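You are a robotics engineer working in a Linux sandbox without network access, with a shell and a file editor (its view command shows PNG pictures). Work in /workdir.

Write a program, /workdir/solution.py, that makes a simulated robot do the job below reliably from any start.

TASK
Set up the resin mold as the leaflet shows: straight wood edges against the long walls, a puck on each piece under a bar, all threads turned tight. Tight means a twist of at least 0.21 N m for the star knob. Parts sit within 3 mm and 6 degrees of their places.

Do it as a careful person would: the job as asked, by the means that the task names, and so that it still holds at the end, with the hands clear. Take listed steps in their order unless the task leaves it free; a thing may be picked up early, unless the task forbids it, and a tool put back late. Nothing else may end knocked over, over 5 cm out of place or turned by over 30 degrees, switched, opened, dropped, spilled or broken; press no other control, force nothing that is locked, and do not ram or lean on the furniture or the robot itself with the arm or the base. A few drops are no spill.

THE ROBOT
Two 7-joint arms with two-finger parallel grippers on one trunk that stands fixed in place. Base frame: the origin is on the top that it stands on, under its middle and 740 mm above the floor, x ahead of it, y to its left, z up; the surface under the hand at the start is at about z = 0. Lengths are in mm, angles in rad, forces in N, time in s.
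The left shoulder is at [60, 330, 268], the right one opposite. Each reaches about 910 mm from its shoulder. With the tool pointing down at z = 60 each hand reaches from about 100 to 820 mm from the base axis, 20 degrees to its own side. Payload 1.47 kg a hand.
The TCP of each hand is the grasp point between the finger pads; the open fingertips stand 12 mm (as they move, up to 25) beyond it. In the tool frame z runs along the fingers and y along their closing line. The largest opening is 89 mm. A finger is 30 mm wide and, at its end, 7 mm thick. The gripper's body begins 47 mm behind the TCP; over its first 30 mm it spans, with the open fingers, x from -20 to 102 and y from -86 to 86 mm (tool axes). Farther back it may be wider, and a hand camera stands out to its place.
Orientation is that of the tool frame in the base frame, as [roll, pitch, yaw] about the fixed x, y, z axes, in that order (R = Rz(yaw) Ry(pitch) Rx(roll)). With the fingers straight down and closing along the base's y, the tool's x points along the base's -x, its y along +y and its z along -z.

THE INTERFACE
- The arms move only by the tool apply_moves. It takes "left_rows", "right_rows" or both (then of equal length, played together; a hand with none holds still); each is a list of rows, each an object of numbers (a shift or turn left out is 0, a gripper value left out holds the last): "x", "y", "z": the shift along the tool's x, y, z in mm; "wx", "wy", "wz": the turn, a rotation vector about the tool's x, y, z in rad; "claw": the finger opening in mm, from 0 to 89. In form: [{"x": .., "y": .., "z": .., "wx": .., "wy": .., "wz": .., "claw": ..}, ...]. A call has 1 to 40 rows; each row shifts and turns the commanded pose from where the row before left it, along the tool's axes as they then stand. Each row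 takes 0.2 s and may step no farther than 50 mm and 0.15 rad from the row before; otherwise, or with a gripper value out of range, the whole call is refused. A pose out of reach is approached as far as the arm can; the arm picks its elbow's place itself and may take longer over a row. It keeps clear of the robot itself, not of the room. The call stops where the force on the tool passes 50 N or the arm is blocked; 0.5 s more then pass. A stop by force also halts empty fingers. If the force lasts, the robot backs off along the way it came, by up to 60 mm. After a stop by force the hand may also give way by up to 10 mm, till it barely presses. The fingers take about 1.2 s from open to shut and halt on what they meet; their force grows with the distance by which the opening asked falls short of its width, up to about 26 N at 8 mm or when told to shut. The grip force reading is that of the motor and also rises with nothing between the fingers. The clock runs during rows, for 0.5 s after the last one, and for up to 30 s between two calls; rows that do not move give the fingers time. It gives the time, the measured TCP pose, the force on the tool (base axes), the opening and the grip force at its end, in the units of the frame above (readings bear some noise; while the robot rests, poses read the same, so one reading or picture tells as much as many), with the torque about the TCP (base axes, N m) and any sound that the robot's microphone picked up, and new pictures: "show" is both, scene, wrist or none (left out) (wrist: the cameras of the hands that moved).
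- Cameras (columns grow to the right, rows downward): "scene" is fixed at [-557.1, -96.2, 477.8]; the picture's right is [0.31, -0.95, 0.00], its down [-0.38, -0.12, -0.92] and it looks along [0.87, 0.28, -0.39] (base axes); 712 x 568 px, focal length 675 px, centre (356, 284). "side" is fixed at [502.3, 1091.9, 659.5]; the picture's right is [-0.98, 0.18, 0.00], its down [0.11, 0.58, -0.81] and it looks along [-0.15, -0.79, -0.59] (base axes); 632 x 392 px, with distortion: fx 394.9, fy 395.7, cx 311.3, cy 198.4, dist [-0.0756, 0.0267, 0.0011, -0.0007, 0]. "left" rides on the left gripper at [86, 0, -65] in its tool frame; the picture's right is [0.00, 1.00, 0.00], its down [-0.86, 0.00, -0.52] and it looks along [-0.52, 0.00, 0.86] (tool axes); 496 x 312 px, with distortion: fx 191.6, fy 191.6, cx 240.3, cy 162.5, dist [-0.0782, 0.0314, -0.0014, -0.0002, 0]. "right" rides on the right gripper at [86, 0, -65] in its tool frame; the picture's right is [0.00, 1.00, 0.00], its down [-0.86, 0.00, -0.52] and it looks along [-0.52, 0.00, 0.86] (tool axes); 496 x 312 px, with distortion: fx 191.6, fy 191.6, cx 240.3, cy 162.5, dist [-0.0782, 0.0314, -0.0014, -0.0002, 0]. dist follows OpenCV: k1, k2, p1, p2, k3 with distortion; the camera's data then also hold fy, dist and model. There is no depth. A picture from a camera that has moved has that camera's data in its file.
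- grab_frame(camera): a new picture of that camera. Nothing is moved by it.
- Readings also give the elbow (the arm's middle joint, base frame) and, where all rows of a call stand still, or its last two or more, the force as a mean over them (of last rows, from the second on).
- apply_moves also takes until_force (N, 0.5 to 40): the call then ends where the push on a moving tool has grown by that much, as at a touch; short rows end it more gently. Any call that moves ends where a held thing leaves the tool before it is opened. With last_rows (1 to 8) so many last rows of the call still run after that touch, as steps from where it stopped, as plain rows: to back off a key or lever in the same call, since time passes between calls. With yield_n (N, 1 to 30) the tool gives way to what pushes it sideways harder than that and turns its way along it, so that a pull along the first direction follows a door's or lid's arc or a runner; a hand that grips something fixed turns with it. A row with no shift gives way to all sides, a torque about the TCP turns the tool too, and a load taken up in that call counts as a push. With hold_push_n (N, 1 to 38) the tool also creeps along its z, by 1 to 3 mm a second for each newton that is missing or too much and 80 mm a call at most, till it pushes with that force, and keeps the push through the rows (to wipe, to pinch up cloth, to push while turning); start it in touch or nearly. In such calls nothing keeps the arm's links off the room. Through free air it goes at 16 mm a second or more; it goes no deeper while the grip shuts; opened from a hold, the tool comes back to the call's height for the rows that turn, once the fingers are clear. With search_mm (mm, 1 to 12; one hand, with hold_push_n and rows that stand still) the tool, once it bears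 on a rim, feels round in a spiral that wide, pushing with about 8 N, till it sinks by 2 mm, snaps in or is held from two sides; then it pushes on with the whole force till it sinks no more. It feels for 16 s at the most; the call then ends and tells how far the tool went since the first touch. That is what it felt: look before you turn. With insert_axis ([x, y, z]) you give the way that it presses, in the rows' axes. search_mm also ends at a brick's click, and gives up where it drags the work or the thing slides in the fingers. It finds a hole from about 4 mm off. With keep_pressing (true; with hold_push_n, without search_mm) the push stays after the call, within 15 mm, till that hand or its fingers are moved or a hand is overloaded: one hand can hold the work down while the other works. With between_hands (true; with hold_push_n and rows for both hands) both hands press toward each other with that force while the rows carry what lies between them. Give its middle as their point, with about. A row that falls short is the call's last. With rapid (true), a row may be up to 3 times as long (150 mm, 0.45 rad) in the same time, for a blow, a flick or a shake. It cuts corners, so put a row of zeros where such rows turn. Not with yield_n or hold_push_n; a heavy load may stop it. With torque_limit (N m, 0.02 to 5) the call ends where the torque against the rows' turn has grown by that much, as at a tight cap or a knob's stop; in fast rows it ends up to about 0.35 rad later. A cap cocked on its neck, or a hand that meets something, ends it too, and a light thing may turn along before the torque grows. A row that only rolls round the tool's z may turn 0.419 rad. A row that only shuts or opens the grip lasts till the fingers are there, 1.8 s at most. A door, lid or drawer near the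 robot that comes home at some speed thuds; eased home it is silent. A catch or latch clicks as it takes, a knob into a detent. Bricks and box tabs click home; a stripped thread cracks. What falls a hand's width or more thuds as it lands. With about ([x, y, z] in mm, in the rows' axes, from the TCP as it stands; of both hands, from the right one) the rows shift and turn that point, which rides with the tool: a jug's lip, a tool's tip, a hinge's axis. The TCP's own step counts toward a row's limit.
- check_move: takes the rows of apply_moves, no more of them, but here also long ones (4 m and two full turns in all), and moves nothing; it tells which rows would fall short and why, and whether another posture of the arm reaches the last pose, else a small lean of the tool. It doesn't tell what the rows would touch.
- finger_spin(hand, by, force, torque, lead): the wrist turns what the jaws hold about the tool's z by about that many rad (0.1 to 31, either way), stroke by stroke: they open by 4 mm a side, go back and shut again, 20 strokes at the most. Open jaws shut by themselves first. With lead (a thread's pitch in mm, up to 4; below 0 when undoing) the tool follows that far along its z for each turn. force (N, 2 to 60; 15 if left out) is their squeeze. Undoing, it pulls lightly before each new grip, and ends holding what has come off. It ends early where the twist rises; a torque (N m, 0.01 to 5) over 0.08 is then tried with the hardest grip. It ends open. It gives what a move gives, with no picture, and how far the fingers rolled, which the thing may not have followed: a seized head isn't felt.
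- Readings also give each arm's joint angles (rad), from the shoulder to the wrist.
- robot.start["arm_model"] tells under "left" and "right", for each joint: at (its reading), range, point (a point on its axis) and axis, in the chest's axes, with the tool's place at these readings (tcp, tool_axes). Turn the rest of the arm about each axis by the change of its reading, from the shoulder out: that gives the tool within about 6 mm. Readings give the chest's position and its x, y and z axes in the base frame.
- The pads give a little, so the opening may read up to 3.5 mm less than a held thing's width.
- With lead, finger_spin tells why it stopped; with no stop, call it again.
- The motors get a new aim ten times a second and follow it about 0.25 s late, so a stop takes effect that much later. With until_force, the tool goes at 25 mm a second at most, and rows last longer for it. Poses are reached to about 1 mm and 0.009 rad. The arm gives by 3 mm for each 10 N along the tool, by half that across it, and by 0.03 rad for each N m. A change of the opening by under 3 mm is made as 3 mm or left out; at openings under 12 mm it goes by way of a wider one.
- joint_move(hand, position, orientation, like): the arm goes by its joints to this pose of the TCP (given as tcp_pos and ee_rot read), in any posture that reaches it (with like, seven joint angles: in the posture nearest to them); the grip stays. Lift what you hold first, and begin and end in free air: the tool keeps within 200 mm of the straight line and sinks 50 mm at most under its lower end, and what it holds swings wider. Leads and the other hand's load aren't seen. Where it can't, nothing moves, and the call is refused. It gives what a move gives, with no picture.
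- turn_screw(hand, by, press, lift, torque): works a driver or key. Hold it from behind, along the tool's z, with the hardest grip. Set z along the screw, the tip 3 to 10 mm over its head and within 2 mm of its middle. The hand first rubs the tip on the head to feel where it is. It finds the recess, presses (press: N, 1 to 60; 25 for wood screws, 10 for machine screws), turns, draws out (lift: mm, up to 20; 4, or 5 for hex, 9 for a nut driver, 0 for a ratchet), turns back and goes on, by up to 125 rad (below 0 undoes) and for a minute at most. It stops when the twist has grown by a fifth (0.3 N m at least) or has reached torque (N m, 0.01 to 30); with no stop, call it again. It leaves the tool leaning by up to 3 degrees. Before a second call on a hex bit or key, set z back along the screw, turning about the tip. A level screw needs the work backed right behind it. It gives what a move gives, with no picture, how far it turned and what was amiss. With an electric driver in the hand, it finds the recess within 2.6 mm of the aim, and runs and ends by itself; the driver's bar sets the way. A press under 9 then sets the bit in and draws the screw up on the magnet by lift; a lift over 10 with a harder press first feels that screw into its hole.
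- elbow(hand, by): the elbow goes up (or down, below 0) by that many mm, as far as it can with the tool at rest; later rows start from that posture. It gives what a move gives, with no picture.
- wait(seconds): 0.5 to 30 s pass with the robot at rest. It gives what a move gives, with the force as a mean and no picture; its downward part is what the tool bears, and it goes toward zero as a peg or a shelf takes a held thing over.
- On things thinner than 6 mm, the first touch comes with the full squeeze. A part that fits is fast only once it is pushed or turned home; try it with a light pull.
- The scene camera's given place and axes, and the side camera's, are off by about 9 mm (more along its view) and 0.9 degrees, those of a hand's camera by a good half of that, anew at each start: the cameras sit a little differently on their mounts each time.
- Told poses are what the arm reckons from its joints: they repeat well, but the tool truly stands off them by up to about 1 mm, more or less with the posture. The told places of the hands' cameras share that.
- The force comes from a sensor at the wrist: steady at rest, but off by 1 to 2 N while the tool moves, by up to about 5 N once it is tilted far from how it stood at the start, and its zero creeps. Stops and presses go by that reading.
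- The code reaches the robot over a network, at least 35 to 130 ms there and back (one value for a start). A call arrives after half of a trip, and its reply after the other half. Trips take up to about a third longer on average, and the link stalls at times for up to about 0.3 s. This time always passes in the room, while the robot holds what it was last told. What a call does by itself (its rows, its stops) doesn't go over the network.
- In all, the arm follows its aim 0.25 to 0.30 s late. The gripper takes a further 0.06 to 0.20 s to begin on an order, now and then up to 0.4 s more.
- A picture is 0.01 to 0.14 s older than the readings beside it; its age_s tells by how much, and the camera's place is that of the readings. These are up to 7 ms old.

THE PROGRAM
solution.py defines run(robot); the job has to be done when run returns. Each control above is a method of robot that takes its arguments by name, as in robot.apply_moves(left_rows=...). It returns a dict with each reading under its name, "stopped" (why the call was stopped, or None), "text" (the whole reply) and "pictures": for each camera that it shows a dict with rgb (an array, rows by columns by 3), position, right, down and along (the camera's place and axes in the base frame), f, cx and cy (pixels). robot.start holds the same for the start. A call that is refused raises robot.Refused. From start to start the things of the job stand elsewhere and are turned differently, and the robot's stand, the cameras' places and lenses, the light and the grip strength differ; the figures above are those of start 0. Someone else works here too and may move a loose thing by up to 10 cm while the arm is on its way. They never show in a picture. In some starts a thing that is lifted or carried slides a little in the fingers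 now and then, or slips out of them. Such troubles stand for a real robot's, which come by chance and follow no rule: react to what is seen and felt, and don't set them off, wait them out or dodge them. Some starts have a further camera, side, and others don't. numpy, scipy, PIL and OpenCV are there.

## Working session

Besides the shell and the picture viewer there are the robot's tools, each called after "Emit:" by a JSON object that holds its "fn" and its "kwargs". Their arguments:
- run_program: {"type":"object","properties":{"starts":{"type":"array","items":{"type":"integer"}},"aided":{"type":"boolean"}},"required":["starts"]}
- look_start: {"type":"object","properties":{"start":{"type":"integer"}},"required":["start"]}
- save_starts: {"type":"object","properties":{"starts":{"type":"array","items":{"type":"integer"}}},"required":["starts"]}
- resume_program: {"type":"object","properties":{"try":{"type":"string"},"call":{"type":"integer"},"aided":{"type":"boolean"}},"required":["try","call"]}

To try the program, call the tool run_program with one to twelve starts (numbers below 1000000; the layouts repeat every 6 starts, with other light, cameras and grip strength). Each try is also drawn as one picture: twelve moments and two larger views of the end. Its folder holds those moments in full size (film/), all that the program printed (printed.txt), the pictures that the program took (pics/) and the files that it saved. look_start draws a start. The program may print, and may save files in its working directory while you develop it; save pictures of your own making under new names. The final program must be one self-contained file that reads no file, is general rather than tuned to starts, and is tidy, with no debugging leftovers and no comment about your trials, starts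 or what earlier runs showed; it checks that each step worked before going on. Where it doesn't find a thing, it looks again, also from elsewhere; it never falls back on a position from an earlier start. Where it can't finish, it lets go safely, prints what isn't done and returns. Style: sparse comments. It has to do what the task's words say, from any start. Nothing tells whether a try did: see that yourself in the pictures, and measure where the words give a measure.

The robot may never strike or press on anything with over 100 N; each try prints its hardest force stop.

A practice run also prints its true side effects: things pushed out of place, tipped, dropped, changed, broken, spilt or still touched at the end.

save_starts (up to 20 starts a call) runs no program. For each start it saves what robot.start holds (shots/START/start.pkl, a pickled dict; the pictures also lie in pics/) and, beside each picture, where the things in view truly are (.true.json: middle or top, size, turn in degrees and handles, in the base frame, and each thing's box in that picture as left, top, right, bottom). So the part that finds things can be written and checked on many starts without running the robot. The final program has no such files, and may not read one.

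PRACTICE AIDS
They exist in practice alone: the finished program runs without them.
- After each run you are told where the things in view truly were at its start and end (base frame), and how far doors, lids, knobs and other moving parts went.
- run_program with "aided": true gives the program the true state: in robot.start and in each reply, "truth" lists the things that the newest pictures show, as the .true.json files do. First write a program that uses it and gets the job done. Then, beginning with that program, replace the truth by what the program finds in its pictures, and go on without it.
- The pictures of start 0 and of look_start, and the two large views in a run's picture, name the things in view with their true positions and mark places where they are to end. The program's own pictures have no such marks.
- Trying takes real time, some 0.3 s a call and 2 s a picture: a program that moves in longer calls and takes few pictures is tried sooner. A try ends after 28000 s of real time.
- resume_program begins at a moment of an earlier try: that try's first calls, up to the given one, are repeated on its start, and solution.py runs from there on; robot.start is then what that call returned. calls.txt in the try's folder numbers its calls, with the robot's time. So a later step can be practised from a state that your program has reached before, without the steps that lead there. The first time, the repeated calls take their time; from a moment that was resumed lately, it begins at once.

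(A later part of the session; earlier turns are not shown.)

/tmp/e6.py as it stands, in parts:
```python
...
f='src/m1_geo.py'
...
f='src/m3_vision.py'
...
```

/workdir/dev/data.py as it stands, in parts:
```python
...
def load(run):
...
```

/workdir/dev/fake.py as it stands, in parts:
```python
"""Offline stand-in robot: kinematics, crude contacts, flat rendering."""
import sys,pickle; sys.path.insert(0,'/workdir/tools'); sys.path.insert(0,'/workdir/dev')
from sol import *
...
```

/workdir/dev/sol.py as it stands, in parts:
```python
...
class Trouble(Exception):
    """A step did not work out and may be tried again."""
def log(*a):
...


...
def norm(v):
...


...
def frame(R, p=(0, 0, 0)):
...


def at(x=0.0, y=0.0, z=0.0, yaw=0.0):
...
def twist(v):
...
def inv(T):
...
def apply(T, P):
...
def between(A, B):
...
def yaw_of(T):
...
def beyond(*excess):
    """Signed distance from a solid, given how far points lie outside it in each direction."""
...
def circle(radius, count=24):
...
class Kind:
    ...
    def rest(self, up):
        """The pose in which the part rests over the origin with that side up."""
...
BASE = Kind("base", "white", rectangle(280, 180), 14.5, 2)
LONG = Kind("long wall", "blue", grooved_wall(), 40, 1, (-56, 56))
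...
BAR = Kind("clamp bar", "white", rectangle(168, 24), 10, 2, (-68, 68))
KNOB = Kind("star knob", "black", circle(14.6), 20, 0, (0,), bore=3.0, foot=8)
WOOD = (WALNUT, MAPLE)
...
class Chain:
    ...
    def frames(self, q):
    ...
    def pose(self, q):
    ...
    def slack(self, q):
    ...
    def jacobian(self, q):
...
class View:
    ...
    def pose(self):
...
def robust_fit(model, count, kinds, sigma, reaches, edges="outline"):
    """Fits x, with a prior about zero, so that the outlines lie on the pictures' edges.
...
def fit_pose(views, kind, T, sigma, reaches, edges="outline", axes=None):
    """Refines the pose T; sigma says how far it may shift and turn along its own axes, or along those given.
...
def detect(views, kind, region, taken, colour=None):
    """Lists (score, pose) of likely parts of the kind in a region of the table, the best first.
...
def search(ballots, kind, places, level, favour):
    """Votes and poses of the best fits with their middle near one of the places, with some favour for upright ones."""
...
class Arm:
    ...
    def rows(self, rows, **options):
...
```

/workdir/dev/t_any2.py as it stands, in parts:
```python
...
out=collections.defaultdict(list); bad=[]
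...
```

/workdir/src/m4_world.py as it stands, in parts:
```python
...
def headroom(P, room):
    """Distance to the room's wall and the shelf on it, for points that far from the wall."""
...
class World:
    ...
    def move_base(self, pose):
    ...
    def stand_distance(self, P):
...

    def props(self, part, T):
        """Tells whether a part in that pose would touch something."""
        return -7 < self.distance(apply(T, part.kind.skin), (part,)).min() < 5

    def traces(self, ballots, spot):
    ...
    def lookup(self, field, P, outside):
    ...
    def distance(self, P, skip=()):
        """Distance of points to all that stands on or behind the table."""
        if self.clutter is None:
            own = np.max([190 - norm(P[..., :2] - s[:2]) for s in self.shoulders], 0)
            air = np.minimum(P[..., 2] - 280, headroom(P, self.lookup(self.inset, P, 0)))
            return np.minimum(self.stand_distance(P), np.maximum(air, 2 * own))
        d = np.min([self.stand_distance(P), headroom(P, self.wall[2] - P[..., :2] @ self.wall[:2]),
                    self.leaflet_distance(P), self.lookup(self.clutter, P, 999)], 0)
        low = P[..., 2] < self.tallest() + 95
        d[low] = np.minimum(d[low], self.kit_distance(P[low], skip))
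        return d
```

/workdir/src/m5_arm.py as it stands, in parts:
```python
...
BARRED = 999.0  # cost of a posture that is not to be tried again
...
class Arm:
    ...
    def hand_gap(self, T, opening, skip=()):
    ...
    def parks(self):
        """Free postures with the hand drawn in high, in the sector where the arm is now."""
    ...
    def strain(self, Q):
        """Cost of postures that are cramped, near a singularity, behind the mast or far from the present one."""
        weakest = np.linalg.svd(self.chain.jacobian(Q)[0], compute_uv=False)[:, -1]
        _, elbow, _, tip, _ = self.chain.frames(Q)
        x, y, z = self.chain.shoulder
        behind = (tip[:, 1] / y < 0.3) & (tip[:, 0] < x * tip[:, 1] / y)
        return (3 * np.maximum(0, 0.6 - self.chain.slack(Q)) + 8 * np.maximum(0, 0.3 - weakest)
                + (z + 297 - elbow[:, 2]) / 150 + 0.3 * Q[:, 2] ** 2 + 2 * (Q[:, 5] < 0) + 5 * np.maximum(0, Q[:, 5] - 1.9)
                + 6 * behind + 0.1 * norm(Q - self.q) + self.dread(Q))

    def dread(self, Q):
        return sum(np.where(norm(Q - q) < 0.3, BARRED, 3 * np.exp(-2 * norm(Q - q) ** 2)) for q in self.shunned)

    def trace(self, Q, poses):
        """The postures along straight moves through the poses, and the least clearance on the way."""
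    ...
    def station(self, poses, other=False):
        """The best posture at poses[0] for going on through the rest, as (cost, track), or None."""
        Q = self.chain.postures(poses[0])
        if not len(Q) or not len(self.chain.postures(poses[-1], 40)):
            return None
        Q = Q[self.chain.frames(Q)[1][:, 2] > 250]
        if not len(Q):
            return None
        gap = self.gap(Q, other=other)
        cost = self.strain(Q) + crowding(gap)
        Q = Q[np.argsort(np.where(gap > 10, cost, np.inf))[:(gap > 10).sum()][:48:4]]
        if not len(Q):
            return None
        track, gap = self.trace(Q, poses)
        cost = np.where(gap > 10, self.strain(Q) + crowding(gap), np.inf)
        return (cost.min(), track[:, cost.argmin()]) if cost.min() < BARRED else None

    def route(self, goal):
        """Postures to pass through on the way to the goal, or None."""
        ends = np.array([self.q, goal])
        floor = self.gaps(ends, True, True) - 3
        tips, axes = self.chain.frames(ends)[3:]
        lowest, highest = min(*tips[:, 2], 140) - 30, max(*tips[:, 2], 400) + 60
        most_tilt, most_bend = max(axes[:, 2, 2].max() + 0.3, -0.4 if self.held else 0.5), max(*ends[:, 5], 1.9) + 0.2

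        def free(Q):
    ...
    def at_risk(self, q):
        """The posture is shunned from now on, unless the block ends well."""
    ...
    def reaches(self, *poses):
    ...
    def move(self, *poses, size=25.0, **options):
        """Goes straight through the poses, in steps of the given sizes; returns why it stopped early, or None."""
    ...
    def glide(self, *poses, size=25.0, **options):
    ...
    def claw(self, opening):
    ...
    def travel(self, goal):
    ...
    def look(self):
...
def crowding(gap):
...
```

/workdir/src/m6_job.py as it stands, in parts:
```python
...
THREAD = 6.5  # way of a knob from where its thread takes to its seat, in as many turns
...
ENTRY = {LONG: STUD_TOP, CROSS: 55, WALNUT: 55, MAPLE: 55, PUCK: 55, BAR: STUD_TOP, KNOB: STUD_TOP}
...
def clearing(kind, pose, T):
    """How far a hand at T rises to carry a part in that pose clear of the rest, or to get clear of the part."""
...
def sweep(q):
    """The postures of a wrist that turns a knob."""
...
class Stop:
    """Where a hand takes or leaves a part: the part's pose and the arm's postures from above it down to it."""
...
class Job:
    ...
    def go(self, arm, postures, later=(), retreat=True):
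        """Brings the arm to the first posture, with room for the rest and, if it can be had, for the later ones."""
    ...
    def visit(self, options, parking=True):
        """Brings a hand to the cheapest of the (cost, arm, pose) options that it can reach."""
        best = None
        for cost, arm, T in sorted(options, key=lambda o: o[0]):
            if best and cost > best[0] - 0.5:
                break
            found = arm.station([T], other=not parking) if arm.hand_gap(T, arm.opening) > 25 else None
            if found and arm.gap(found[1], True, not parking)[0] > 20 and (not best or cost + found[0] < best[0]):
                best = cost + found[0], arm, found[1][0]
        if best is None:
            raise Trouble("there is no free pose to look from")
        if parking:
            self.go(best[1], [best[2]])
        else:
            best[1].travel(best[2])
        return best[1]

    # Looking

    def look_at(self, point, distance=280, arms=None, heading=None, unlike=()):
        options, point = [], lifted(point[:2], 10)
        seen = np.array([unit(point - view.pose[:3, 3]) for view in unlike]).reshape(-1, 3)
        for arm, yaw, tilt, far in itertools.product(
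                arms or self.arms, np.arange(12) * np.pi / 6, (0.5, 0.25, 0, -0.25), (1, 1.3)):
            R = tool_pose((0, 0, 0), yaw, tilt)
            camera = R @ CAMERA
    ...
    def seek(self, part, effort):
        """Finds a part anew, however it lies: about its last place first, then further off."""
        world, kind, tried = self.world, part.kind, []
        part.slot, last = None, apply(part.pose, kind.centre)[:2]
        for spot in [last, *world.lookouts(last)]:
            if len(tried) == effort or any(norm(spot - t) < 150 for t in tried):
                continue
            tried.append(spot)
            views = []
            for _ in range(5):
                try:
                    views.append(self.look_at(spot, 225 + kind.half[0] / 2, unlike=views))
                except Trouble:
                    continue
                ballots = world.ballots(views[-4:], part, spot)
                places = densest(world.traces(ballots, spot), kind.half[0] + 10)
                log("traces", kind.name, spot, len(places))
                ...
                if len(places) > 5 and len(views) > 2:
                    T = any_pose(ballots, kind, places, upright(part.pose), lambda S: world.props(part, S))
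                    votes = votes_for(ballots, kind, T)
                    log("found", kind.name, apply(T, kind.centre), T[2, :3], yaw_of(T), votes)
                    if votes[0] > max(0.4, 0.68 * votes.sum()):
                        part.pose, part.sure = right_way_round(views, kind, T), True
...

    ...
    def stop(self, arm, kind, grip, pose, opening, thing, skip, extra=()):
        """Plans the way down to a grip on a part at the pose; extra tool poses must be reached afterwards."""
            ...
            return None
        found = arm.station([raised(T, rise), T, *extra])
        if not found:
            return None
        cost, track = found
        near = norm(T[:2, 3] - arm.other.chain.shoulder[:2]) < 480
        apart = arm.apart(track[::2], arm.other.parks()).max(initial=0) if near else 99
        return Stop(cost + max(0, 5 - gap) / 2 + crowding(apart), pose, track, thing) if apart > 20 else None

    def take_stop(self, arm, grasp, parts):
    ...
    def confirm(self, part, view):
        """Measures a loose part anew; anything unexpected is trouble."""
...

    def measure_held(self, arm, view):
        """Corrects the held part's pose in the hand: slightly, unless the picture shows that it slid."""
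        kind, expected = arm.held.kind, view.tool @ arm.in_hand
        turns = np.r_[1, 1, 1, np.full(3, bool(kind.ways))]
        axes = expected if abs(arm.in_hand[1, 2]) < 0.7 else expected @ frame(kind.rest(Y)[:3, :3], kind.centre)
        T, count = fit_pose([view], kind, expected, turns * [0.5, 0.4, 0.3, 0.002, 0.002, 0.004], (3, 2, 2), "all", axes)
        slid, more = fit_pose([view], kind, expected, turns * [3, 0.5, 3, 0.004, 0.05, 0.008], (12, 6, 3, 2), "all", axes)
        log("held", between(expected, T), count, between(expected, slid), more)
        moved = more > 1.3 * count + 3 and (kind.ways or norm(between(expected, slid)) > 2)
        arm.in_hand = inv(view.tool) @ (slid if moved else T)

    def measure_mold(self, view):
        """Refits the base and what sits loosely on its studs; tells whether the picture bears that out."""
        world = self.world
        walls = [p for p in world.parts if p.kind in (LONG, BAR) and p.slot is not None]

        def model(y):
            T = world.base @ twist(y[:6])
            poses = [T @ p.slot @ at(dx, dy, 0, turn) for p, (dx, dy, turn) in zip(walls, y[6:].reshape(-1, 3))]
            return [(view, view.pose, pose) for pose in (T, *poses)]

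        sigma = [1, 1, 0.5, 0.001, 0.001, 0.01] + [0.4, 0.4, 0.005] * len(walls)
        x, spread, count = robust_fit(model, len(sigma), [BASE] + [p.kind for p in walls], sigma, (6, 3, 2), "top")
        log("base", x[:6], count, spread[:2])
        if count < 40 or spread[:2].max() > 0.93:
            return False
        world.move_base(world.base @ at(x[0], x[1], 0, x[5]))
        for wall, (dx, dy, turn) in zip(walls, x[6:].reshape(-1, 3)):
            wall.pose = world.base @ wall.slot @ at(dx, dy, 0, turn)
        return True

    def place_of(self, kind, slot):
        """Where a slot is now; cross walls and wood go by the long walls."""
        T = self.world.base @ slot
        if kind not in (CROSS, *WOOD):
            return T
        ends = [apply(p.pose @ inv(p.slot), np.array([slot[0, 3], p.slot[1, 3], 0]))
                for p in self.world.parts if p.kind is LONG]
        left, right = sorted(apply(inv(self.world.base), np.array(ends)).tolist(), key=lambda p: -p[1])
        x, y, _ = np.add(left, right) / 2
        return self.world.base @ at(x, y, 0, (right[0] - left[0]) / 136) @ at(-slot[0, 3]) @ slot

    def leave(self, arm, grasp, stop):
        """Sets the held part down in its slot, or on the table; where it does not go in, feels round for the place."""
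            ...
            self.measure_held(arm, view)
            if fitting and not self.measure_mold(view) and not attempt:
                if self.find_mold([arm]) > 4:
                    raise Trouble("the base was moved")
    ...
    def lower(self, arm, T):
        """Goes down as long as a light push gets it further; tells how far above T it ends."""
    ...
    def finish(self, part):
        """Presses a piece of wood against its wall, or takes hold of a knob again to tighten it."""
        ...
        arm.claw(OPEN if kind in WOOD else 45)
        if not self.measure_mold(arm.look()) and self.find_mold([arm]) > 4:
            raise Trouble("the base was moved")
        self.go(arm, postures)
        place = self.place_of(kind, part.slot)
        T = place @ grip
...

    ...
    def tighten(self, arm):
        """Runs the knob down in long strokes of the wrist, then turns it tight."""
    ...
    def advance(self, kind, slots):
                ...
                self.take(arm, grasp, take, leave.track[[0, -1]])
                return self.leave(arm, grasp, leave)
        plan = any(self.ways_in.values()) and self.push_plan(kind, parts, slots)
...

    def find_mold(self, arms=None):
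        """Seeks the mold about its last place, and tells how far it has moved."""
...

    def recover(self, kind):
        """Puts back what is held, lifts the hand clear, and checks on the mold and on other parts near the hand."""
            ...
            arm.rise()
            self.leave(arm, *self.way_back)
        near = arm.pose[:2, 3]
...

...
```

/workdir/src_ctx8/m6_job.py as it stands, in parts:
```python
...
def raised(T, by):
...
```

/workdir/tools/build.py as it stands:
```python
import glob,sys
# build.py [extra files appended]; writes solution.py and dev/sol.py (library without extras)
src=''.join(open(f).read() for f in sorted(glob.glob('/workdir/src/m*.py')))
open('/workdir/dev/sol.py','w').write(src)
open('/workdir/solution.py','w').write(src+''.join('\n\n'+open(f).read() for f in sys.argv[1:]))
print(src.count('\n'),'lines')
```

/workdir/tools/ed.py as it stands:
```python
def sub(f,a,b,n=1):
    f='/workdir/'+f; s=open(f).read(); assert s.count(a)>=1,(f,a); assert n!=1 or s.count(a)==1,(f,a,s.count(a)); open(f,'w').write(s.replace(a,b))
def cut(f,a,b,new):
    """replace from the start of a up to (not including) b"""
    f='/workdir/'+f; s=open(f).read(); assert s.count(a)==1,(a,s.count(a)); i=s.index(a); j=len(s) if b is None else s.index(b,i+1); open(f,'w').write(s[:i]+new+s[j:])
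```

View /workdir/view/a.png

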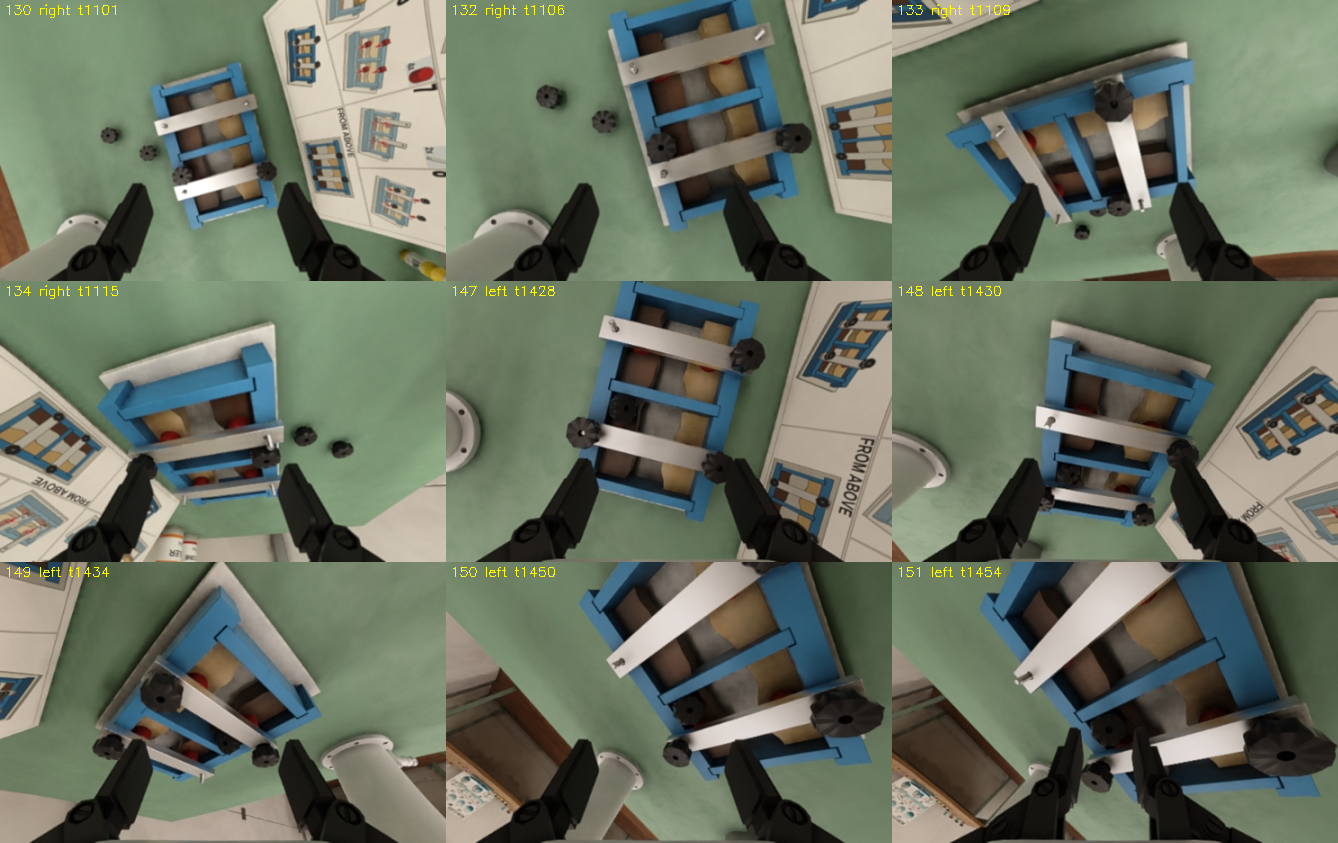

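```bash
cd /workdir; cp -r src src_ctx10; cat > /tmp/e1.py <<'EOF'
import sys; sys.path.insert(0,'/workdir/tools')
from ed import *
W,A,J='/workdir/src/m4_world.py','/workdir/src/m5_arm.py','/workdir/src/m6_job.py'
sub(W,'''        if self.clutter is None:
            own = np.max([190 - norm(P[..., :2] - s[:2]) for s in self.shoulders], 0)
            air = np.minimum(P[..., 2] - 280, headroom(P, self.lookup(self.inset, P, 0)))
            return np.minimum(self.stand_distance(P), np.maximum(air, 2 * own))
        d = np.min([self.stand_distance(P), headroom(P, self.wall[2] - P[..., :2] @ self.wall[:2]),
''','''        # No arm is to reach round the back of the mast.
        stand = np.minimum(self.stand_distance(P), beyond(P[..., 0] + 5, abs(P[..., 1]) - 18, 150 - P[..., 2]))
        if self.clutter is None:
            own = np.max([190 - norm(P[..., :2] - s[:2]) for s in self.shoulders], 0)
            air = np.minimum(P[..., 2] - 280, headroom(P, self.lookup(self.inset, P, 0)))
            return np.minimum(stand, np.maximum(air, 2 * own))
        d = np.min([stand, headroom(P, self.wall[2] - P[..., :2] @ self.wall[:2]),
''')
sub(W,'''    def props(self, part, T):
        """Tells whether a part in that pose would touch something."""
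        return -7 < self.distance(apply(T, part.kind.skin), (part,)).min() < 5
''','''    def clearance(self, part, T):
        return self.distance(apply(T, part.kind.skin), (part,)).min()
''')
cut(A,'''        """Cost of postures that are cramped''','''    def dread''','''        """Cost of postures that are cramped, near a singularity or far from the present one."""
        weakest = np.linalg.svd(self.chain.jacobian(Q)[0], compute_uv=False)[:, -1]
        sag = self.chain.shoulder[2] + 297 - self.chain.frames(Q)[1][:, 2]
        return (3 * np.maximum(0, 0.6 - self.chain.slack(Q)) + 8 * np.maximum(0, 0.3 - weakest) + sag / 150
                + 0.3 * Q[:, 2] ** 2 + 2 * (Q[:, 5] < 0) + 5 * np.maximum(0, Q[:, 5] - 1.9)
                + 0.1 * norm(Q - self.q) + self.dread(Q))

    def intrusion(self, Q):
        """Cost of postures that leave the other arm little room to wait in; infinite where they leave none."""
        if norm(self.chain.frames(Q[-1])[3][:2] - self.other.chain.shoulder[:2]) > 480:
            return 0
        apart = self.apart(Q, self.other.parks()).max(initial=0)
        return crowding(apart) if apart > 20 else np.inf

''')
sub(J,'''        found = arm.station([raised(T, rise), T, *extra])
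        if not found:
            return None
        cost, track = found
        near = norm(T[:2, 3] - arm.other.chain.shoulder[:2]) < 480
        apart = arm.apart(track[::2], arm.other.parks()).max(initial=0) if near else 99
        return Stop(cost + max(0, 5 - gap) / 2 + crowding(apart), pose, track, thing) if apart > 20 else None
''','''        cost, track = arm.station([raised(T, rise), T, *extra])
        if cost < np.inf:
            cost += max(0, 5 - gap) / 2 + arm.intrusion(track[::2])
        return Stop(cost, pose, track, thing) if cost < np.inf else None
''')
cut(A,'''        """The best posture at poses[0]''','''    def route''','''        """The cost and track of the best posture at poses[0] for going on through the rest; infinite for none."""
        Q = self.chain.postures(poses[0])
        Q = Q[self.chain.frames(Q)[1][:, 2] > 250]
        if not len(Q) or not len(self.chain.postures(poses[-1], 40)):
            return np.inf, None
        gap = self.gap(Q, other=other)
        cost = self.strain(Q) + crowding(gap)
        Q = Q[np.argsort(np.where(gap > 10, cost, np.inf))[:(gap > 10).sum()][:48:4]]
        if not len(Q):
            return np.inf, None
        track, gap = self.trace(Q, poses)
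        cost = np.where(gap > 10, self.strain(Q) + crowding(gap), np.inf)
        return (cost.min(), track[:, cost.argmin()]) if cost.min() < BARRED else (np.inf, None)

''')
cut(J,'''        best = None
        for cost, arm, T in sorted(options''','''    # Looking''','''        least, best = np.inf, None
        for cost, arm, T in sorted(options, key=lambda o: o[0]):
            if cost > least - 0.5:
                break
            strain, track = arm.station([T], not parking) if arm.hand_gap(T, arm.opening) > 25 else (np.inf, None)
            if cost + strain < least and arm.gap(track, True, not parking)[0] > 20:
                cost += strain + (arm.intrusion(track) if parking else 0)
                least, best = (cost, (arm, track[0])) if cost < least else (least, best)
        if best is None:
            raise Trouble("there is no free pose to look from")
        arm, goal = best
        if parking:
            self.go(arm, [goal])
        else:
            arm.travel(goal)
        return arm

''')
sub(J,'''            for _ in range(5):
                try:
                    views.append(self.look_at(spot, 225''','''            for _ in range(7):
                try:
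                    views.append(self.look_at(spot, 225''')
sub(J,'''lambda S: world.props(part, S))''','''lambda S: -7 < world.clearance(part, S) < 5)''')
sub(J,'''if votes[0] > max(0.4, 0.68 * votes.sum()):''','''if votes[0] > max(0.4, 0.68 * votes.sum()) and world.clearance(part, T) > -7:''')
cut(J,'''    def measure_held(''','''    def place_of''','''    def measure_held(self, arm, view):
        """Corrects the held part's pose in the hand: slightly, unless the picture shows that it slid.

        Returns the count of matching points.
        """
        kind, expected = arm.held.kind, view.tool @ arm.in_hand
        turns = np.r_[1, 1, 1, np.full(3, bool(kind.ways))]
        axes = expected if abs(arm.in_hand[1, 2]) < 0.7 else expected @ frame(kind.rest(Y)[:3, :3], kind.centre)
        T, count = fit_pose([view], kind, expected, turns * [0.5, 0.4, 0.3, 0.002, 0.002, 0.004], (3, 2, 2), "all", axes)
        slid, more = fit_pose([view], kind, expected, turns * [3, 0.5, 3, 0.004, 0.05, 0.008], (12, 6, 3, 2), "all", axes)
        log("held", between(expected, T), count, between(expected, slid), more)
        moved = more > 1.3 * count + 3 and (kind.ways or norm(between(expected, slid)) > 2)
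        arm.in_hand = inv(view.tool) @ (slid if moved else T)
        return max(count, more)

    def measure_mold(self, view, guesses=()):
        """Refits the base and what sits loosely on its studs, also from guesses at a new place.

        Tells whether the picture bears the result out.
        """
        world = self.world
        walls = [p for p in world.parts if p.kind in (LONG, BAR) and p.slot is not None]

        def fit(base, slack, reaches):
            def model(y):
                T = base @ twist(y[:6])
                poses = [T @ p.slot @ at(dx, dy, 0, turn) for p, (dx, dy, turn) in zip(walls, y[6:].reshape(-1, 3))]
                return [(view, view.pose, pose) for pose in (T, *poses)]

            sigma = [slack, slack, 0.5, 0.001, 0.001, 0.01 * slack] + [0.4, 0.4, 0.005] * len(walls)
            return (base, *robust_fit(model, len(sigma), [BASE] + [p.kind for p in walls], sigma, reaches, "top"))

        fits = [fit(world.base, 1, (6, 3, 2))] + [fit(T, 8, (12, 8, 4, 2)) for T in guesses]
        base, x, spread, count = max(fits, key=lambda f: f[3] * (1.15 if f is fits[0] else 1))
        log("base", between(world.base, base @ twist(x[:6])), count, spread[:2], *[f[3] for f in fits[:len(guesses) * 9]])
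        if count < 40 or spread[:2].max() > 0.93:
            return False
        world.move_base(base @ at(x[0], x[1], 0, x[5]))
        for wall, (dx, dy, turn) in zip(walls, x[6:].reshape(-1, 3)):
            wall.pose = world.base @ wall.slot @ at(dx, dy, 0, turn)
        return True

''')
cut(J,'''    def leave(self''','''        self.measure_mold(view)
        place, turns''','''    def set_down(self, arm, grasp, stop):
        """Sets the held part down where the stop says, off the mold's slots."""
        part = arm.held
        self.go(arm, stop.track)
        self.measure_held(arm, arm.look())
        T = stop.pose @ inv(arm.in_hand)
        with arm.at_risk(stop.track[0]):
            if not arm.reaches(raised(T, 12), T):
                raise Trouble(f"the {arm.name} hand does not get down with the {part.kind.name}")
            arm.move(raised(T, 16), size=5, until_force=6)
            if self.lower(arm, T) > 25:
                raise Trouble(f"something is in the way of the {part.kind.name}")
        part.pose, arm.held = stop.pose, None
        arm.claw(grasp.opening)
        self.confirm(part, self.step_back(arm, part))

    def fit(self, arm, grasp, stop):
        """Lowers the held part into its slot; where it does not go in, feels round for the place."""
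        part, slot = arm.held, stop.thing
        kind, offset = part.kind, inv(self.world.base @ slot) @ stop.pose
        entry, screwing = ENTRY[kind] - stop.pose[2, 3], kind is KNOB
        postures = [*stop.track, *(sweep(stop.track[-1]) if screwing else ())]
        self.go(arm, postures)
        matches = []
        for attempt, nudge in enumerate([(0, 0), (0, 0), *circle(1.2, 6), *circle(2.2, 8)]):
            view = arm.look()
            matches.append(self.measure_held(arm, view))
            if attempt > 1 and kind.ways and matches[-1] < 0.6 * matches[1]:
                raise Trouble(f"the {kind.name} has turned in the fingers")
            if not self.measure_mold(view) and not attempt:
                self.find_mold(arm)
                self.go(arm, postures)
            goal = self.place_of(kind, slot) @ offset
            T = goal @ at(*nudge) @ inv(arm.in_hand)
            log("off", between(raised(T, arm.pose[2, 3] - T[2, 3]), arm.pose))
            with arm.at_risk(stop.track[0]):
                if not attempt and not arm.reaches(raised(T, entry + 12), T):
                    raise Trouble(f"the {arm.name} hand does not get down with the {kind.name}")
            arm.move(raised(T, entry + 12), raised(T, entry + 4), size=(5, 2), until_force=6)
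            if attempt:
                if self.lower(arm, raised(T, THREAD * screwing)) < (3.5 if screwing else 10):
                    break
                arm.glide(raised(arm.aim, T[2, 3] + entry + 12 - arm.aim[2, 3]), size=8)
        else:
            raise Trouble(f"the {kind.name} did not go in")
        part.pose, part.slot, arm.held = goal, slot, None
        if screwing:
            self.tighten(arm)
        else:
            arm.claw(grasp.width + 5)
        self.inspect(arm, part, kind not in WOOD)

    def step_back(self, arm, part):
        """Rises from a part that was let go, and looks at it."""
        arm.glide(raised(arm.aim, 10), raised(arm.aim, clearing(part.kind, part.pose, arm.aim)), size=(5, 25))
        return arm.look()

    def inspect(self, arm, part, finished):
        """Measures whether a part that was let go on the mold sits where it should."""
        kind, view = part.kind, self.step_back(arm, part)
''')
sub(J,'''        if not self.measure_mold(arm.look()) and self.find_mold([arm]) > 4:
            raise Trouble("the base was moved")
        self.go(arm, postures)
''','''        if not self.measure_mold(arm.look()):
            self.find_mold(arm)
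            self.go(arm, postures)
''')
sub(J,'''                return self.leave(arm, grasp, leave)''','''                return (self.set_down if leave.thing is None else self.fit)(arm, grasp, leave)''')
sub(J,'''            self.leave(arm, *self.way_back)''','''            self.set_down(arm, *self.way_back)''')
cut(J,'''    def find_mold(''','''    def recover''','''    def find_mold(self, arm=None):
        """Seeks the mold about its last place. For an arm that is about to work on it, a new place is trouble."""
        world, was = self.world, self.world.base
        view = self.look_at(was[:3, 3], 330, arm and [arm])
        found = detect([view], BASE, (was[:2, 3] - 290, was[:2, 3] + 290), lambda P: P[..., 2] < 0, "solid")
        self.measure_mold(view, [was] + [T @ at(yaw=np.pi * (T[:2, 0] @ was[:2, 0] < 0)) for _, T in found[:1]])
        if arm and norm(between(was, world.base) * [1, 1, 1, 0, 0, 100]) > 4:
            raise Trouble("the base was moved")

''')
EOF
python /tmp/e1.py && python tools/build.py && grep -n "station\|props" src/*.py; cat dev/data.py | head -60; cat dev/t_any2.py
```

```text
from fake import *
class A:
    def __init__(s,n): s.name=n; s.mount=np.zeros(6); s.green=np.array([115.,140,112]); s.opening=89
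def load(run):
    arms={h:A(h) for h in ('left','right')}; V=[]
    for h,p,w,t,tr in pickle.load(open(f'/workdir/runs/{run}/pics.pkl','rb')):
        if isinstance(tr,dict): arms[h].mount=tr['mount'][h].copy(); arms[h].green=tr['green'][h]
        arms[h].opening=w; V.append(View(p,arms[h])); V[-1].ctx=tr; V[-1].t=t; V[-1].green=arms[h].green
    return V,list(arms.values())
RUNS=['010_start%d'%s for s in (12,33,9,10,32,49)]
def lay(run): return true_parts(truth(int(run.split('start')[1])%6))
np.set_printoptions(precision=3,suppress=True,linewidth=170)
def drawmap(W,V=None,extra=(),k=.5,lo=(-300,-800),hi=(1150,850)):
    c=grid(lo,hi,1/k); P=lifted(c,1.); im=np.zeros(c.shape[:2]+(3,),np.uint8)
    im[W.lookup(W.inset,P,-1)>0]=(60,60,60); im[W.lookup(np.float32(W.bare),P,0)>.5]=(90,150,90)
    if W.clutter is not None:
        h=W.lookup(np.float32((W.clutter<0).sum(2)),P,0); m=h>.3; im[m]=np.c_[np.minimum(255,120+h[m]*8),h[m]*9,h[m]*0]
        im[abs(W.leaflet_distance(P))<2]=(255,255,255); im[abs(c@W.wall[:2]-W.wall[2])<2]=(255,0,255)
    im[abs(W.stand_distance(P))<2]=(200,200,255)
    im=np.ascontiguousarray(im)
    for parts,col in ((extra,(255,255,0)),(W.parts+[Part(BASE,W.base)],(0,255,255))):
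        for p in parts: cv2.polylines(im,[np.int32((apply(p.pose,lifted(p.kind.outline,0))[:,:2]-lo)[:,::-1]*k)],True,col)
    return im.transpose(1,0,2)[::-1]
KINDS={k.name:k for k,_ in STEPS}
def overlay(v,items,reach=3,k=2.5,edges="outline"):
    im=cv2.resize(np.uint8(v.rgb*(0.6+0.4*v.clear[...,None])),None,fx=k,fy=k,interpolation=cv2.INTER_CUBIC)
    for kind,T in items:
        for z in (kind.foot,kind.height):
            for u in v.project(apply(T,lifted(kind.points,z))): cv2.circle(im,np.int32((u+.5)*k-.5+.5).tolist(),0,(255,255,0),1)
        P,u,n=edge_matches(v,kind,T,reach,edges)
        for x in u: cv2.circle(im,np.int32((x+.5)*k-.5+.5).tolist(),1,(255,0,0),-1)
    return im
from t_any import *
import glob,re,collections
fits=[]; sol.log=lambda *a: fits.append(a)
out=collections.defaultdict(list); bad=[]
for run in sys.argv[1:]:
    n=min(int(re.search(r'state(\d+)',f)[1]) for f in glob.glob(f'/workdir/runs/{run}/state*.pkl'))
    job=state.load(vars(sol),None,f'/workdir/runs/{run}/state{n}.pkl'); W=job.world; W.map_fixtures()
    V,_=load(run); V=[v for v in V if not v.ctx or v.ctx['call']<=n]
    for v in V: v.mount=job.arms[v.hand=='right'].mount
    for part in W.parts[::1]:
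        k=part.kind; c=apply(part.pose,k.centre)
        good=[v for v in V if v.sees(apply(part.pose,k.skin[:50])).mean()>.9 and v.closeness(c[:2])>.08 and shares(v,k,part.pose)[1]>.6]; views=[]
        for v in sorted(good,key=lambda v:-v.closeness(c[:2])):
            if all(unit(v.pose[:3,3]-c)@unit(w.pose[:3,3]-c)<np.cos(.45) for w in views): views.append(v)
        if len(views)<3: continue
        views=views[:3]; part.sure=False; fits.clear(); t=time.time()
        B=W.ballots(views,part,c[:2]); P=W.traces(B,c[:2]+(30,20)); part.sure=True
        if not len(P): print('no traces',run,k.name); continue
        T=any_pose(B,k,P,False,lambda S:W.props(part,S)); votes=tally(B,k,T[None,:3,:3],apply(T,k.centre)[None])[:,0].sum(0)
        g,z=fits[0][2:]; up=g[z>.9].max(); err=norm(apply(T,k.centre)-c); ok=T[2,2]>.9999 and err<4
        out[k.name].append([ok,err,g[z<.9].max()/up,fits[-1][1]/fits[-1][2],fits[-1][3],*(votes/votes.sum()),time.time()-t])
        if not ok: print('BAD',run,k.name,c.round(),T[2,:3],round(err,1),np.round(np.array(g)/up,2),fits[-1]); bad+=[draw(v,k,T,2) for v in views]
for k,r in out.items():
    r=np.array(r,float); print(k,len(r),'ok',r[:,0].sum()); print('   med',np.median(r[:,1:],0),'\n   max',r[:,1:].max(0),'\n   min',r[:,1:].min(0))
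if bad: sheet(bad[:24],'a',6,.7)Traceback (most recent call last):
  File "/tmp/e1.py", line 4, in <module>
    sub(W,'''        if self.clutter is None:
    ~~~^^^^^^^^^^^^^^^^^^^^^^^^^^^^^^^^^^^^^^
                own = np.max([190 - norm(P[..., :2] - s[:2]) for s in self.shoulders], 0)
                ^^^^^^^^^^^^^^^^^^^^^^^^^^^^^^^^^^^^^^^^^^^^^^^^^^^^^^^^^^^^^^^^^^^^^^^^^
    ...<9 lines>...
            d = np.min([stand, headroom(P, self.wall[2] - P[..., :2] @ self.wall[:2]),
            ^^^^^^^^^^^^^^^^^^^^^^^^^^^^^^^^^^^^^^^^^^^^^^^^^^^^^^^^^^^^^^^^^^^^^^^^^^
    ''')
    ^^^^
  File "/workdir/tools/ed.py", line 2, in sub
    f='/workdir/'+f; s=open(f).read(); assert s.count(a)>=1,(f,a); assert n!=1 or s.count(a)==1,(f,a,s.count(a)); open(f,'w').write(s.replace(a,b))
                       ~~~~^^^
FileNotFoundError: [Errno 2] No such file or directory: '/workdir//workdir/src/m4_world.py'
```

```bash
cd /workdir; sed -i "s#'/workdir/src/#'src/#g" /tmp/e1.py; python /tmp/e1.py && python tools/build.py && grep -n "station\|props" src/*.py; cat > dev/t_mold.py <<'EOF'
from data import *
import sol,state,glob,re
sol.log=lambda *a: L.append(a)
for run in sys.argv[1:]:
    V,_=load(run)
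    ns=sorted(int(re.search(r'state(\d+)',f)[1]) for f in glob.glob(f'/workdir/runs/{run}/state*.pkl'))
    for i,v in enumerate(V):
        if not v.ctx or 'find_mold' not in v.ctx['stack']: continue
        n=max(n for n in ns if n<v.ctx['call'])
        out=[]
        for off in ((0,0,0),(40,-50,.15),(5,6,.02),(-70,30,-.3)):
            job=state.load(vars(sol),None,f'/workdir/runs/{run}/state{n}.pkl'); W=job.world; was=W.base
            W.move_base(W.base@at(off[0],off[1],0,off[2])); job.look_at=lambda *a,**k:v; L=[]
            job.find_mold(); d=between(was,W.base); out.append(f'{d[0]:.1f},{d[1]:.1f},{d[5]*1e3:.0f} {L[-1][4:]} s{L[-1][3].max():.1f}')
        print(run,i,sum(p.done for p in W.parts),' | '.join(out))
EOF
cd dev; python t_mold.py 029_start{0,1,2,3,4,5}
```

```text
2105 lines
src/m5_arm.py:129:    def station(self, poses, other=False):
src/m6_job.py:184:            strain, track = arm.station([T], not parking) if arm.hand_gap(T, arm.opening) > 25 else (np.inf, None)
src/m6_job.py:345:        cost, track = arm.station([raised(T, rise), T, *extra])
029_start0 24 0 0.3,0.1,-0 (306, 306, 306) s0.2 | 0.3,0.1,-0 (0, 0, 306) s0.2 | 0.5,0.2,0 (306, 306, 306) s0.2 | 0.3,0.1,-0 (6, 141, 306) s0.2
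029_start0 49 0 -0.2,-0.1,-0 (306, 306, 306) s0.2 | -0.2,-0.1,-0 (0, 2, 306) s0.2 | -0.0,0.0,1 (306, 306, 306) s0.2 | -0.2,-0.1,-0 (6, 141, 306) s0.2
029_start0 110 7 0.1,-0.8,2 (337, 340, 339) s0.3 | 0.1,-0.9,2 (0, 4, 340) s0.3 | 1.0,0.0,5 (333, 339, 339) s0.3 | 0.2,-0.9,2 (12, 183, 339) s0.3
029_start0 140 10 -0.4,0.5,-1 (354, 354, 354) s0.3 | -0.5,0.6,-1 (0, 12, 354) s0.3 | 0.3,1.4,1 (351, 354, 354) s0.3 | -0.5,0.6,-1 (11, 189, 354) s0.3
029_start0 141 10 -0.3,0.4,-1 (356, 355, 354) s0.3 | -0.4,0.5,-2 (0, 10, 357) s0.3 | 0.3,1.3,1 (344, 357, 355) s0.3 | -0.3,0.5,-1 (11, 189, 358) s0.3
029_start0 173 10 -0.4,-0.1,1 (355, 357, 354) s0.3 | -0.5,-0.2,1 (0, 11, 354) s0.3 | 0.3,0.7,3 (342, 354, 355) s0.3 | -0.4,-0.2,1 (9, 191, 354) s0.3
029_start0 178 10 -0.1,-0.9,0 (365, 363, 363) s0.3 | -0.1,-1.1,1 (1, 13, 363) s0.3 | 0.5,-0.1,3 (354, 363, 361) s0.3 | -0.1,-1.1,0 (13, 193, 364) s0.3
029_start1 32 2 0.3,-0.3,2 (379, 380, 380) s0.3 | 0.3,-0.3,2 (0, 0, 380) s0.3 | 0.6,0.6,4 (366, 380, 379) s0.3 | 0.3,-0.3,2 (10, 175, 380) s0.3
029_start1 76 7 1.7,-1.9,3 (305, 309, 310) s0.3 | 2.0,-2.2,2 (1, 5, 313) s0.3 | 2.0,-2.2,2 (274, 312, 318) s0.3 | 2.0,-2.2,2 (11, 154, 311) s0.3
029_start2 32 2 0.9,-0.4,-3 (343, 337, 342) s0.3 | 0.9,-0.9,-0 (0, 28, 332) s0.3 | 1.2,0.3,-1 (340, 339, 336) s0.3 | 0.9,-0.8,-1 (18, 15, 330) s0.3
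029_start2 54 5 -0.4,-1.1,-0 (359, 358, 357) s0.3 | -0.5,-1.2,-0 (0, 10, 356) s0.3 | 0.4,-0.0,4 (343, 358, 360) s0.3 | -0.5,-1.2,-0 (10, 194, 359) s0.3
029_start2 63 5 0.7,0.5,2 (331, 319, 341) s0.3 | 0.8,0.6,2 (0, 6, 345) s0.3 | 1.3,1.3,4 (312, 323, 339) s0.3 | 0.7,0.5,3 (11, 178, 317) s0.3
029_start2 69 5 0.2,0.8,0 (334, 339, 338) s0.3 | 0.2,0.9,-1 (1, 10, 328) s0.3 | 0.8,1.5,2 (332, 331, 335) s0.3 | 0.2,0.9,-1 (13, 172, 330) s0.3
029_start2 95 7 0.3,-0.9,3 (356, 360, 360) s0.3 | 0.3,-1.0,3 (1, 11, 360) s0.3 | 1.2,0.2,7 (335, 358, 359) s0.3 | 0.3,-1.0,3 (10, 189, 361) s0.3
029_start2 150 15 -0.2,-0.0,1 (487, 489, 489) s0.3 | -0.2,-0.0,1 (0, 49, 487) s0.3 | 0.2,0.5,2 (488, 489, 487) s0.3 | -0.2,-0.0,1 (13, 20, 488) s0.3
029_start3 22 0 0.0,-0.1,0 (295, 295, 295) s0.2 | 0.0,-0.1,0 (0, 0, 295) s0.2 | 0.2,0.1,1 (296, 295, 295) s0.2 | 0.0,-0.1,0 (8, 133, 295) s0.2
029_start3 35 0 -0.2,0.1,-0 (295, 295, 295) s0.2 | -0.2,0.1,-0 (1, 1, 295) s0.2 | -0.0,0.2,0 (296, 295, 295) s0.2 | -0.2,0.1,-0 (6, 132, 295) s0.2
029_start3 54 3 0.0,0.3,1 (404, 403, 404) s0.3 | 0.0,0.3,2 (0, 5, 403) s0.4 | 0.3,1.2,2 (394, 402, 403) s0.3 | 0.0,0.3,2 (11, 17, 403) s0.4
029_start3 61 3 0.2,0.7,1 (406, 405, 405) s0.3 | 0.2,0.8,1 (1, 7, 405) s0.4 | 0.5,1.6,2 (395, 406, 406) s0.3 | 0.2,0.8,1 (11, 111, 407) s0.4
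029_start3 68 3 0.0,-0.2,2 (353, 353, 352) s0.3 | 0.0,-0.2,2 (0, 56, 353) s0.4 | 0.3,0.7,3 (352, 355, 353) s0.3 | 0.0,-0.2,2 (12, 40, 354) s0.4
029_start3 118 6 0.1,-0.6,0 (362, 361, 361) s0.3 | 0.1,-0.7,0 (1, 12, 362) s0.3 | 0.5,0.4,4 (340, 361, 360) s0.3 | 0.1,-0.7,0 (13, 191, 360) s0.3
029_start3 163 13 -0.4,0.2,1 (359, 359, 358) s0.3 | -0.4,0.2,1 (2, 10, 361) s0.3 | -0.1,1.1,5 (356, 361, 358) s0.3 | -0.4,0.2,1 (14, 185, 360) s0.3
029_start4 56 6 -0.9,-0.8,3 (323, 328, 327) s0.3 | -1.1,-1.0,4 (0, 16, 326) s0.4 | 0.0,0.2,7 (316, 327, 328) s0.4 | -1.1,-1.0,4 (11, 172, 326) s0.4
029_start4 88 9 -0.3,-1.2,2 (328, 337, 332) s0.3 | -0.5,-1.4,2 (1, 18, 335) s0.4 | 0.5,-0.3,6 (326, 333, 333) s0.4 | -0.4,-1.4,2 (11, 185, 333) s0.4
029_start4 130 16 1.1,-0.2,1 (445, 441, 441) s0.3 | 1.2,-0.2,1 (2, 23, 444) s0.3 | 1.5,0.4,3 (449, 443, 442) s0.3 | 1.2,-0.2,1 (13, 225, 446) s0.3
029_start4 145 18 0.5,-0.5,1 (367, 366, 365) s0.3 | 0.6,-0.5,2 (0, 22, 363) s0.3 | 0.9,0.6,4 (356, 369, 364) s0.3 | 0.6,-0.5,2 (15, 123, 364) s0.3
029_start5 28 1 0.3,-0.3,2 (360, 362, 362) s0.2 | 0.3,-0.3,2 (0, 1, 361) s0.2 | 0.5,0.2,3 (358, 362, 361) s0.2 | 0.3,-0.3,2 (13, 32, 360) s0.2
029_start5 60 4 -0.1,-0.6,2 (362, 364, 364) s0.3 | -0.1,-0.7,2 (0, 8, 364) s0.3 | 0.8,0.5,5 (334, 366, 363) s0.3 | -0.1,-0.7,2 (9, 189, 366) s0.3
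029_start5 110 11 0.1,-0.2,1 (351, 353, 353) s0.3 | 0.1,-0.2,1 (0, 12, 355) s0.3 | 0.9,0.8,4 (333, 352, 354) s0.3 | 0.1,-0.2,1 (11, 188, 354) s0.3
029_start5 117 11 -0.3,-1.3,1 (363, 365, 366) s0.3 | -0.4,-1.5,0 (0, 9, 366) s0.3 | 0.5,-0.3,3 (337, 365, 364) s0.3 | -0.4,-1.5,0 (14, 195, 364) s0.3
```

```bash
cd /workdir; python - <<'EOF'
import sys; sys.path.insert(0,'/workdir/tools')
from ed import *
J='src/m6_job.py'
sub(J,'''max(fits, key=lambda f: f[3] * (1.15 if f is fits[0] else 1))''','''max(fits, key=lambda f: f[3])''')
EOF
cat > dev/x_tight.py <<'EOF'
# practice only: measures at the end what twist each knob resists
_work=Job.work
def probe(self,arm,T):
    arm.glide(raised(T, 30)); arm.glide(T, size=4, until_force=6)
    arm.claw(0); zero=arm.rows([{},{},{}])[arm.name+'_torque'][2]; y0=yaw_of(arm.pose); out=[]
    for i in range(14):
        r=arm.rows([{'wz':0.012},{},{}]); tq=r[arm.name+'_torque'][2]-zero
        out.append(f'{(yaw_of(arm.pose)-y0+np.pi)%(2*np.pi)-np.pi:.3f}:{tq:.2f}')
        if abs(tq)>0.3: break
    log('PROBE',arm.opening,*out)
    arm.claw(45)
def work(self):
    _work(self)
    Job.retighten=probe
    for part in [p for p in self.world.parts if p.kind is KNOB]: self.finish(part)
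Job.work=work
EOF
python tools/build.py dev/x_run.py dev/x_tight.py; cd dev; (OMP_NUM_THREADS=1 timeout 560 python -u p3.py -d0.2 2 > /tmp/f2.log 2>&1 &) ; OMP_NUM_THREADS=1 timeout 560 python -u p3.py -d0.2 3 > /tmp/f3.log 2>&1; sleep 20; tail -n 12 /tmp/f2.log /tmp/f3.log | cut -c1-200
```

```text
2105 lines
==> /tmp/f2.log <==
  walnut piece left [111.0, 100.0] -> [550.0, 370.0] spot 4.4 2.8 3.2 [2.2, -0.5, -0.4, 3.0, -0.8, 1.0, -0.7] [0.6, 0.6, -1.0, 2.6, 2.2, 1.3, -2.6] [-1.0, -0.0, -0.0] [0.0, 0.0, 1.0] [0.9, 0.0, -0.5] 
  maple piece left [83.0, -69.0] -> [160.0, 70.0] spot 5.0 2.6 3.5 [0.8, 0.1, 0.3, 2.7, 1.6, 0.6, -2.6] [0.3, 0.1, 0.3, 2.7, 0.8, 1.0, -2.7] [0.0, 0.0, 1.0] [0.0, 0.0, 1.0] [0.7, 0.0, -0.7] [-50.1, -0
  DROP maple piece [ 0.  0. -1.] [153.  22.  12.] -1.66 327
  trouble the maple piece slipped out 328
  found maple piece [152.9, 22.3, 12.0] [0.0, 0.0, -1.0] -1.6592522875512072 [1.2, 0.0, 0.0]
  maple piece right [153.0, 22.0] -> [160.0, 52.0] spot 1.7 1.9 5.1 [1.3, 0.6, 0.1, 1.8, -0.1, 1.5, -0.1] [0.6, 1.0, 1.0, 1.6, -0.7, 1.8, -2.8] [-0.0, -0.0, -1.0] [-1.0, -0.0, -0.0] [0.7, 0.0, 0.7] [-
  maple piece right [160.0, 52.0] -> [160.0, 100.0] spot 0.5 4.2 3.2 [0.0, -0.3, 1.3, 2.8, 2.4, 0.6, 0.7] [1.0, 0.7, 0.7, 1.9, -1.0, 1.5, 2.8] [-1.0, -0.0, -0.0] [0.0, 0.0, 1.0] [0.7, 0.0, -0.7] [-6.8
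  misfit 2.22262223237237
  DROP puck [0. 0. 1.] [469. 130.   8.] -1.26 440
  trouble the puck slipped out 441
  found puck [469.0, 130.5, 8.0] [0.0, 0.0, 1.0] -0.07072404367494463 [1.0, 0.0, 0.1]
  misfit 1.954035789656424

==> /tmp/f3.log <==
  DROP cross wall [0. 0. 1.] [270. -68.  20.] 0.63 114
  trouble the cross wall slipped out 115
  found cross wall [269.6, -68.4, 20.0] [0.0, 0.0, 1.0] -2.5099084861261938 [1.0, 0.0, 0.0]
  misfit 2.024982223420789
3 t 1259 calls 557 pics 132 cpu 95 bad [] hits {}
```

```bash
cd /workdir; pgrep -af p3.py; tail -n 4 /tmp/f2.log /tmp/f3.log | cut -c1-200; tail -n 22 solution.py; grep -c "" solution.py
```

```text
16378 timeout 560 python -u p3.py -d0.2 2
==> /tmp/f2.log <==
  found star knob [499.5, 142.8, 14.5] [1.0, 0.0, 0.0] 0.0 [0.4, 0.1, 0.1]
  star knob left [285.0, 366.0] -> [220.0, 70.0] spot 1.4 1.9 1.6 [-0.3, -0.1, 0.0, 2.8, 0.1, 0.8, 0.2] [0.9, 0.1, 0.0, 2.5, 0.2, 0.8, 0.3] [0.0, 0.0, 1.0] [0.0, 0.0, 1.0] [-0.3, 0.0, -0.9] [8.4, -0.0
  push plan -6.721215507698592 left [508.3, 147.6] [-69.3, -69.3] [1.3, 0.1, -0.7, 2.3, 0.1, 0.8, 2.8]
  found star knob [452.2, 95.5, 14.5] [1.0, 0.0, 0.0] 0.0 [0.7, 0.1, 0.1]

==> /tmp/f3.log <==
  trouble the cross wall slipped out 115
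  found cross wall [269.6, -68.4, 20.0] [0.0, 0.0, 1.0] -2.5099084861261938 [1.0, 0.0, 0.0]
  misfit 2.024982223420789
3 t 1259 calls 557 pics 132 cpu 95 bad [] hits {}
        r.job=job; return job
    G['log']=say; G['Job']=make
    try: _run(robot)
    finally: robot.save(); print('calls',robot.n,'time',round(robot.t))


# practice only: measures at the end what twist each knob resists
_work=Job.work
def probe(self,arm,T):
    arm.glide(raised(T, 30)); arm.glide(T, size=4, until_force=6)
    arm.claw(0); zero=arm.rows([{},{},{}])[arm.name+'_torque'][2]; y0=yaw_of(arm.pose); out=[]
    for i in range(14):
        r=arm.rows([{'wz':0.012},{},{}]); tq=r[arm.name+'_torque'][2]-zero
        out.append(f'{(yaw_of(arm.pose)-y0+np.pi)%(2*np.pi)-np.pi:.3f}:{tq:.2f}')
        if abs(tq)>0.3: break
    log('PROBE',arm.opening,*out)
    arm.claw(45)
def work(self):
    _work(self)
    Job.retighten=probe
    for part in [p for p in self.world.parts if p.kind is KNOB]: self.finish(part)
Job.work=work
2147
```

```bash
cd /workdir; sleep 100; pgrep -af p3.py; tail -n 14 /tmp/f2.log | cut -c1-200; pkill -f p3.py
```

```text
16378 timeout 560 python -u p3.py -d0.2 2
  push plan -9.55356488137859 left [447.6, 86.8] [-35.1, -14.5] [0.7, 0.0, -0.1, 2.3, 0.0, 0.8, 2.5]
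  found star knob [438.6, 82.2, 14.5] [1.0, 0.0, 0.0] 0.0 [0.9, 0.1, 0.1]
  push plan -9.591388813267887 left [447.4, 87.0] [-35.1, -14.5] [0.7, 0.0, -0.1, 2.3, 0.0, 0.8, 2.5]
  found star knob [438.7, 82.2, 14.5] [1.0, 0.0, 0.0] 0.0 [0.8, 0.1, 0.1]
  push plan -9.57042884375918 left [447.5, 86.8] [-35.1, -14.5] [0.7, 0.0, -0.1, 2.3, 0.0, 0.8, 2.5]
  found star knob [438.6, 82.2, 14.5] [1.0, 0.0, 0.0] 0.0 [0.9, 0.1, 0.1]
  push plan -9.591405358336424 left [447.4, 86.9] [-35.1, -14.5] [0.7, 0.0, -0.1, 2.3, 0.0, 0.8, 2.5]
  found star knob [438.6, 82.2, 14.5] [1.0, 0.0, 0.0] 0.0 [0.9, 0.1, 0.1]
  push plan -9.591868657885382 left [447.4, 86.9] [-35.1, -14.5] [0.7, 0.0, -0.1, 2.3, 0.0, 0.8, 2.5]
  found star knob [438.6, 82.2, 14.5] [1.0, 0.0, 0.0] 0.0 [0.8, 0.1, 0.1]
  push plan -9.60757311231652 left [447.4, 86.9] [-35.1, -14.5] [0.7, 0.0, -0.1, 2.3, 0.0, 0.8, 2.5]
  found star knob [438.5, 82.3, 14.5] [1.0, 0.0, 0.0] 0.0 [0.8, 0.1, 0.1]
  push plan -9.629687419576108 left [447.2, 87.3] [-35.1, -14.5] [0.7, 0.0, -0.1, 2.3, 0.0, 0.8, 2.5]
  found star knob [438.6, 82.2, 14.5] [1.0, 0.0, 0.0] 0.0 [0.9, 0.1, 0.1]
```

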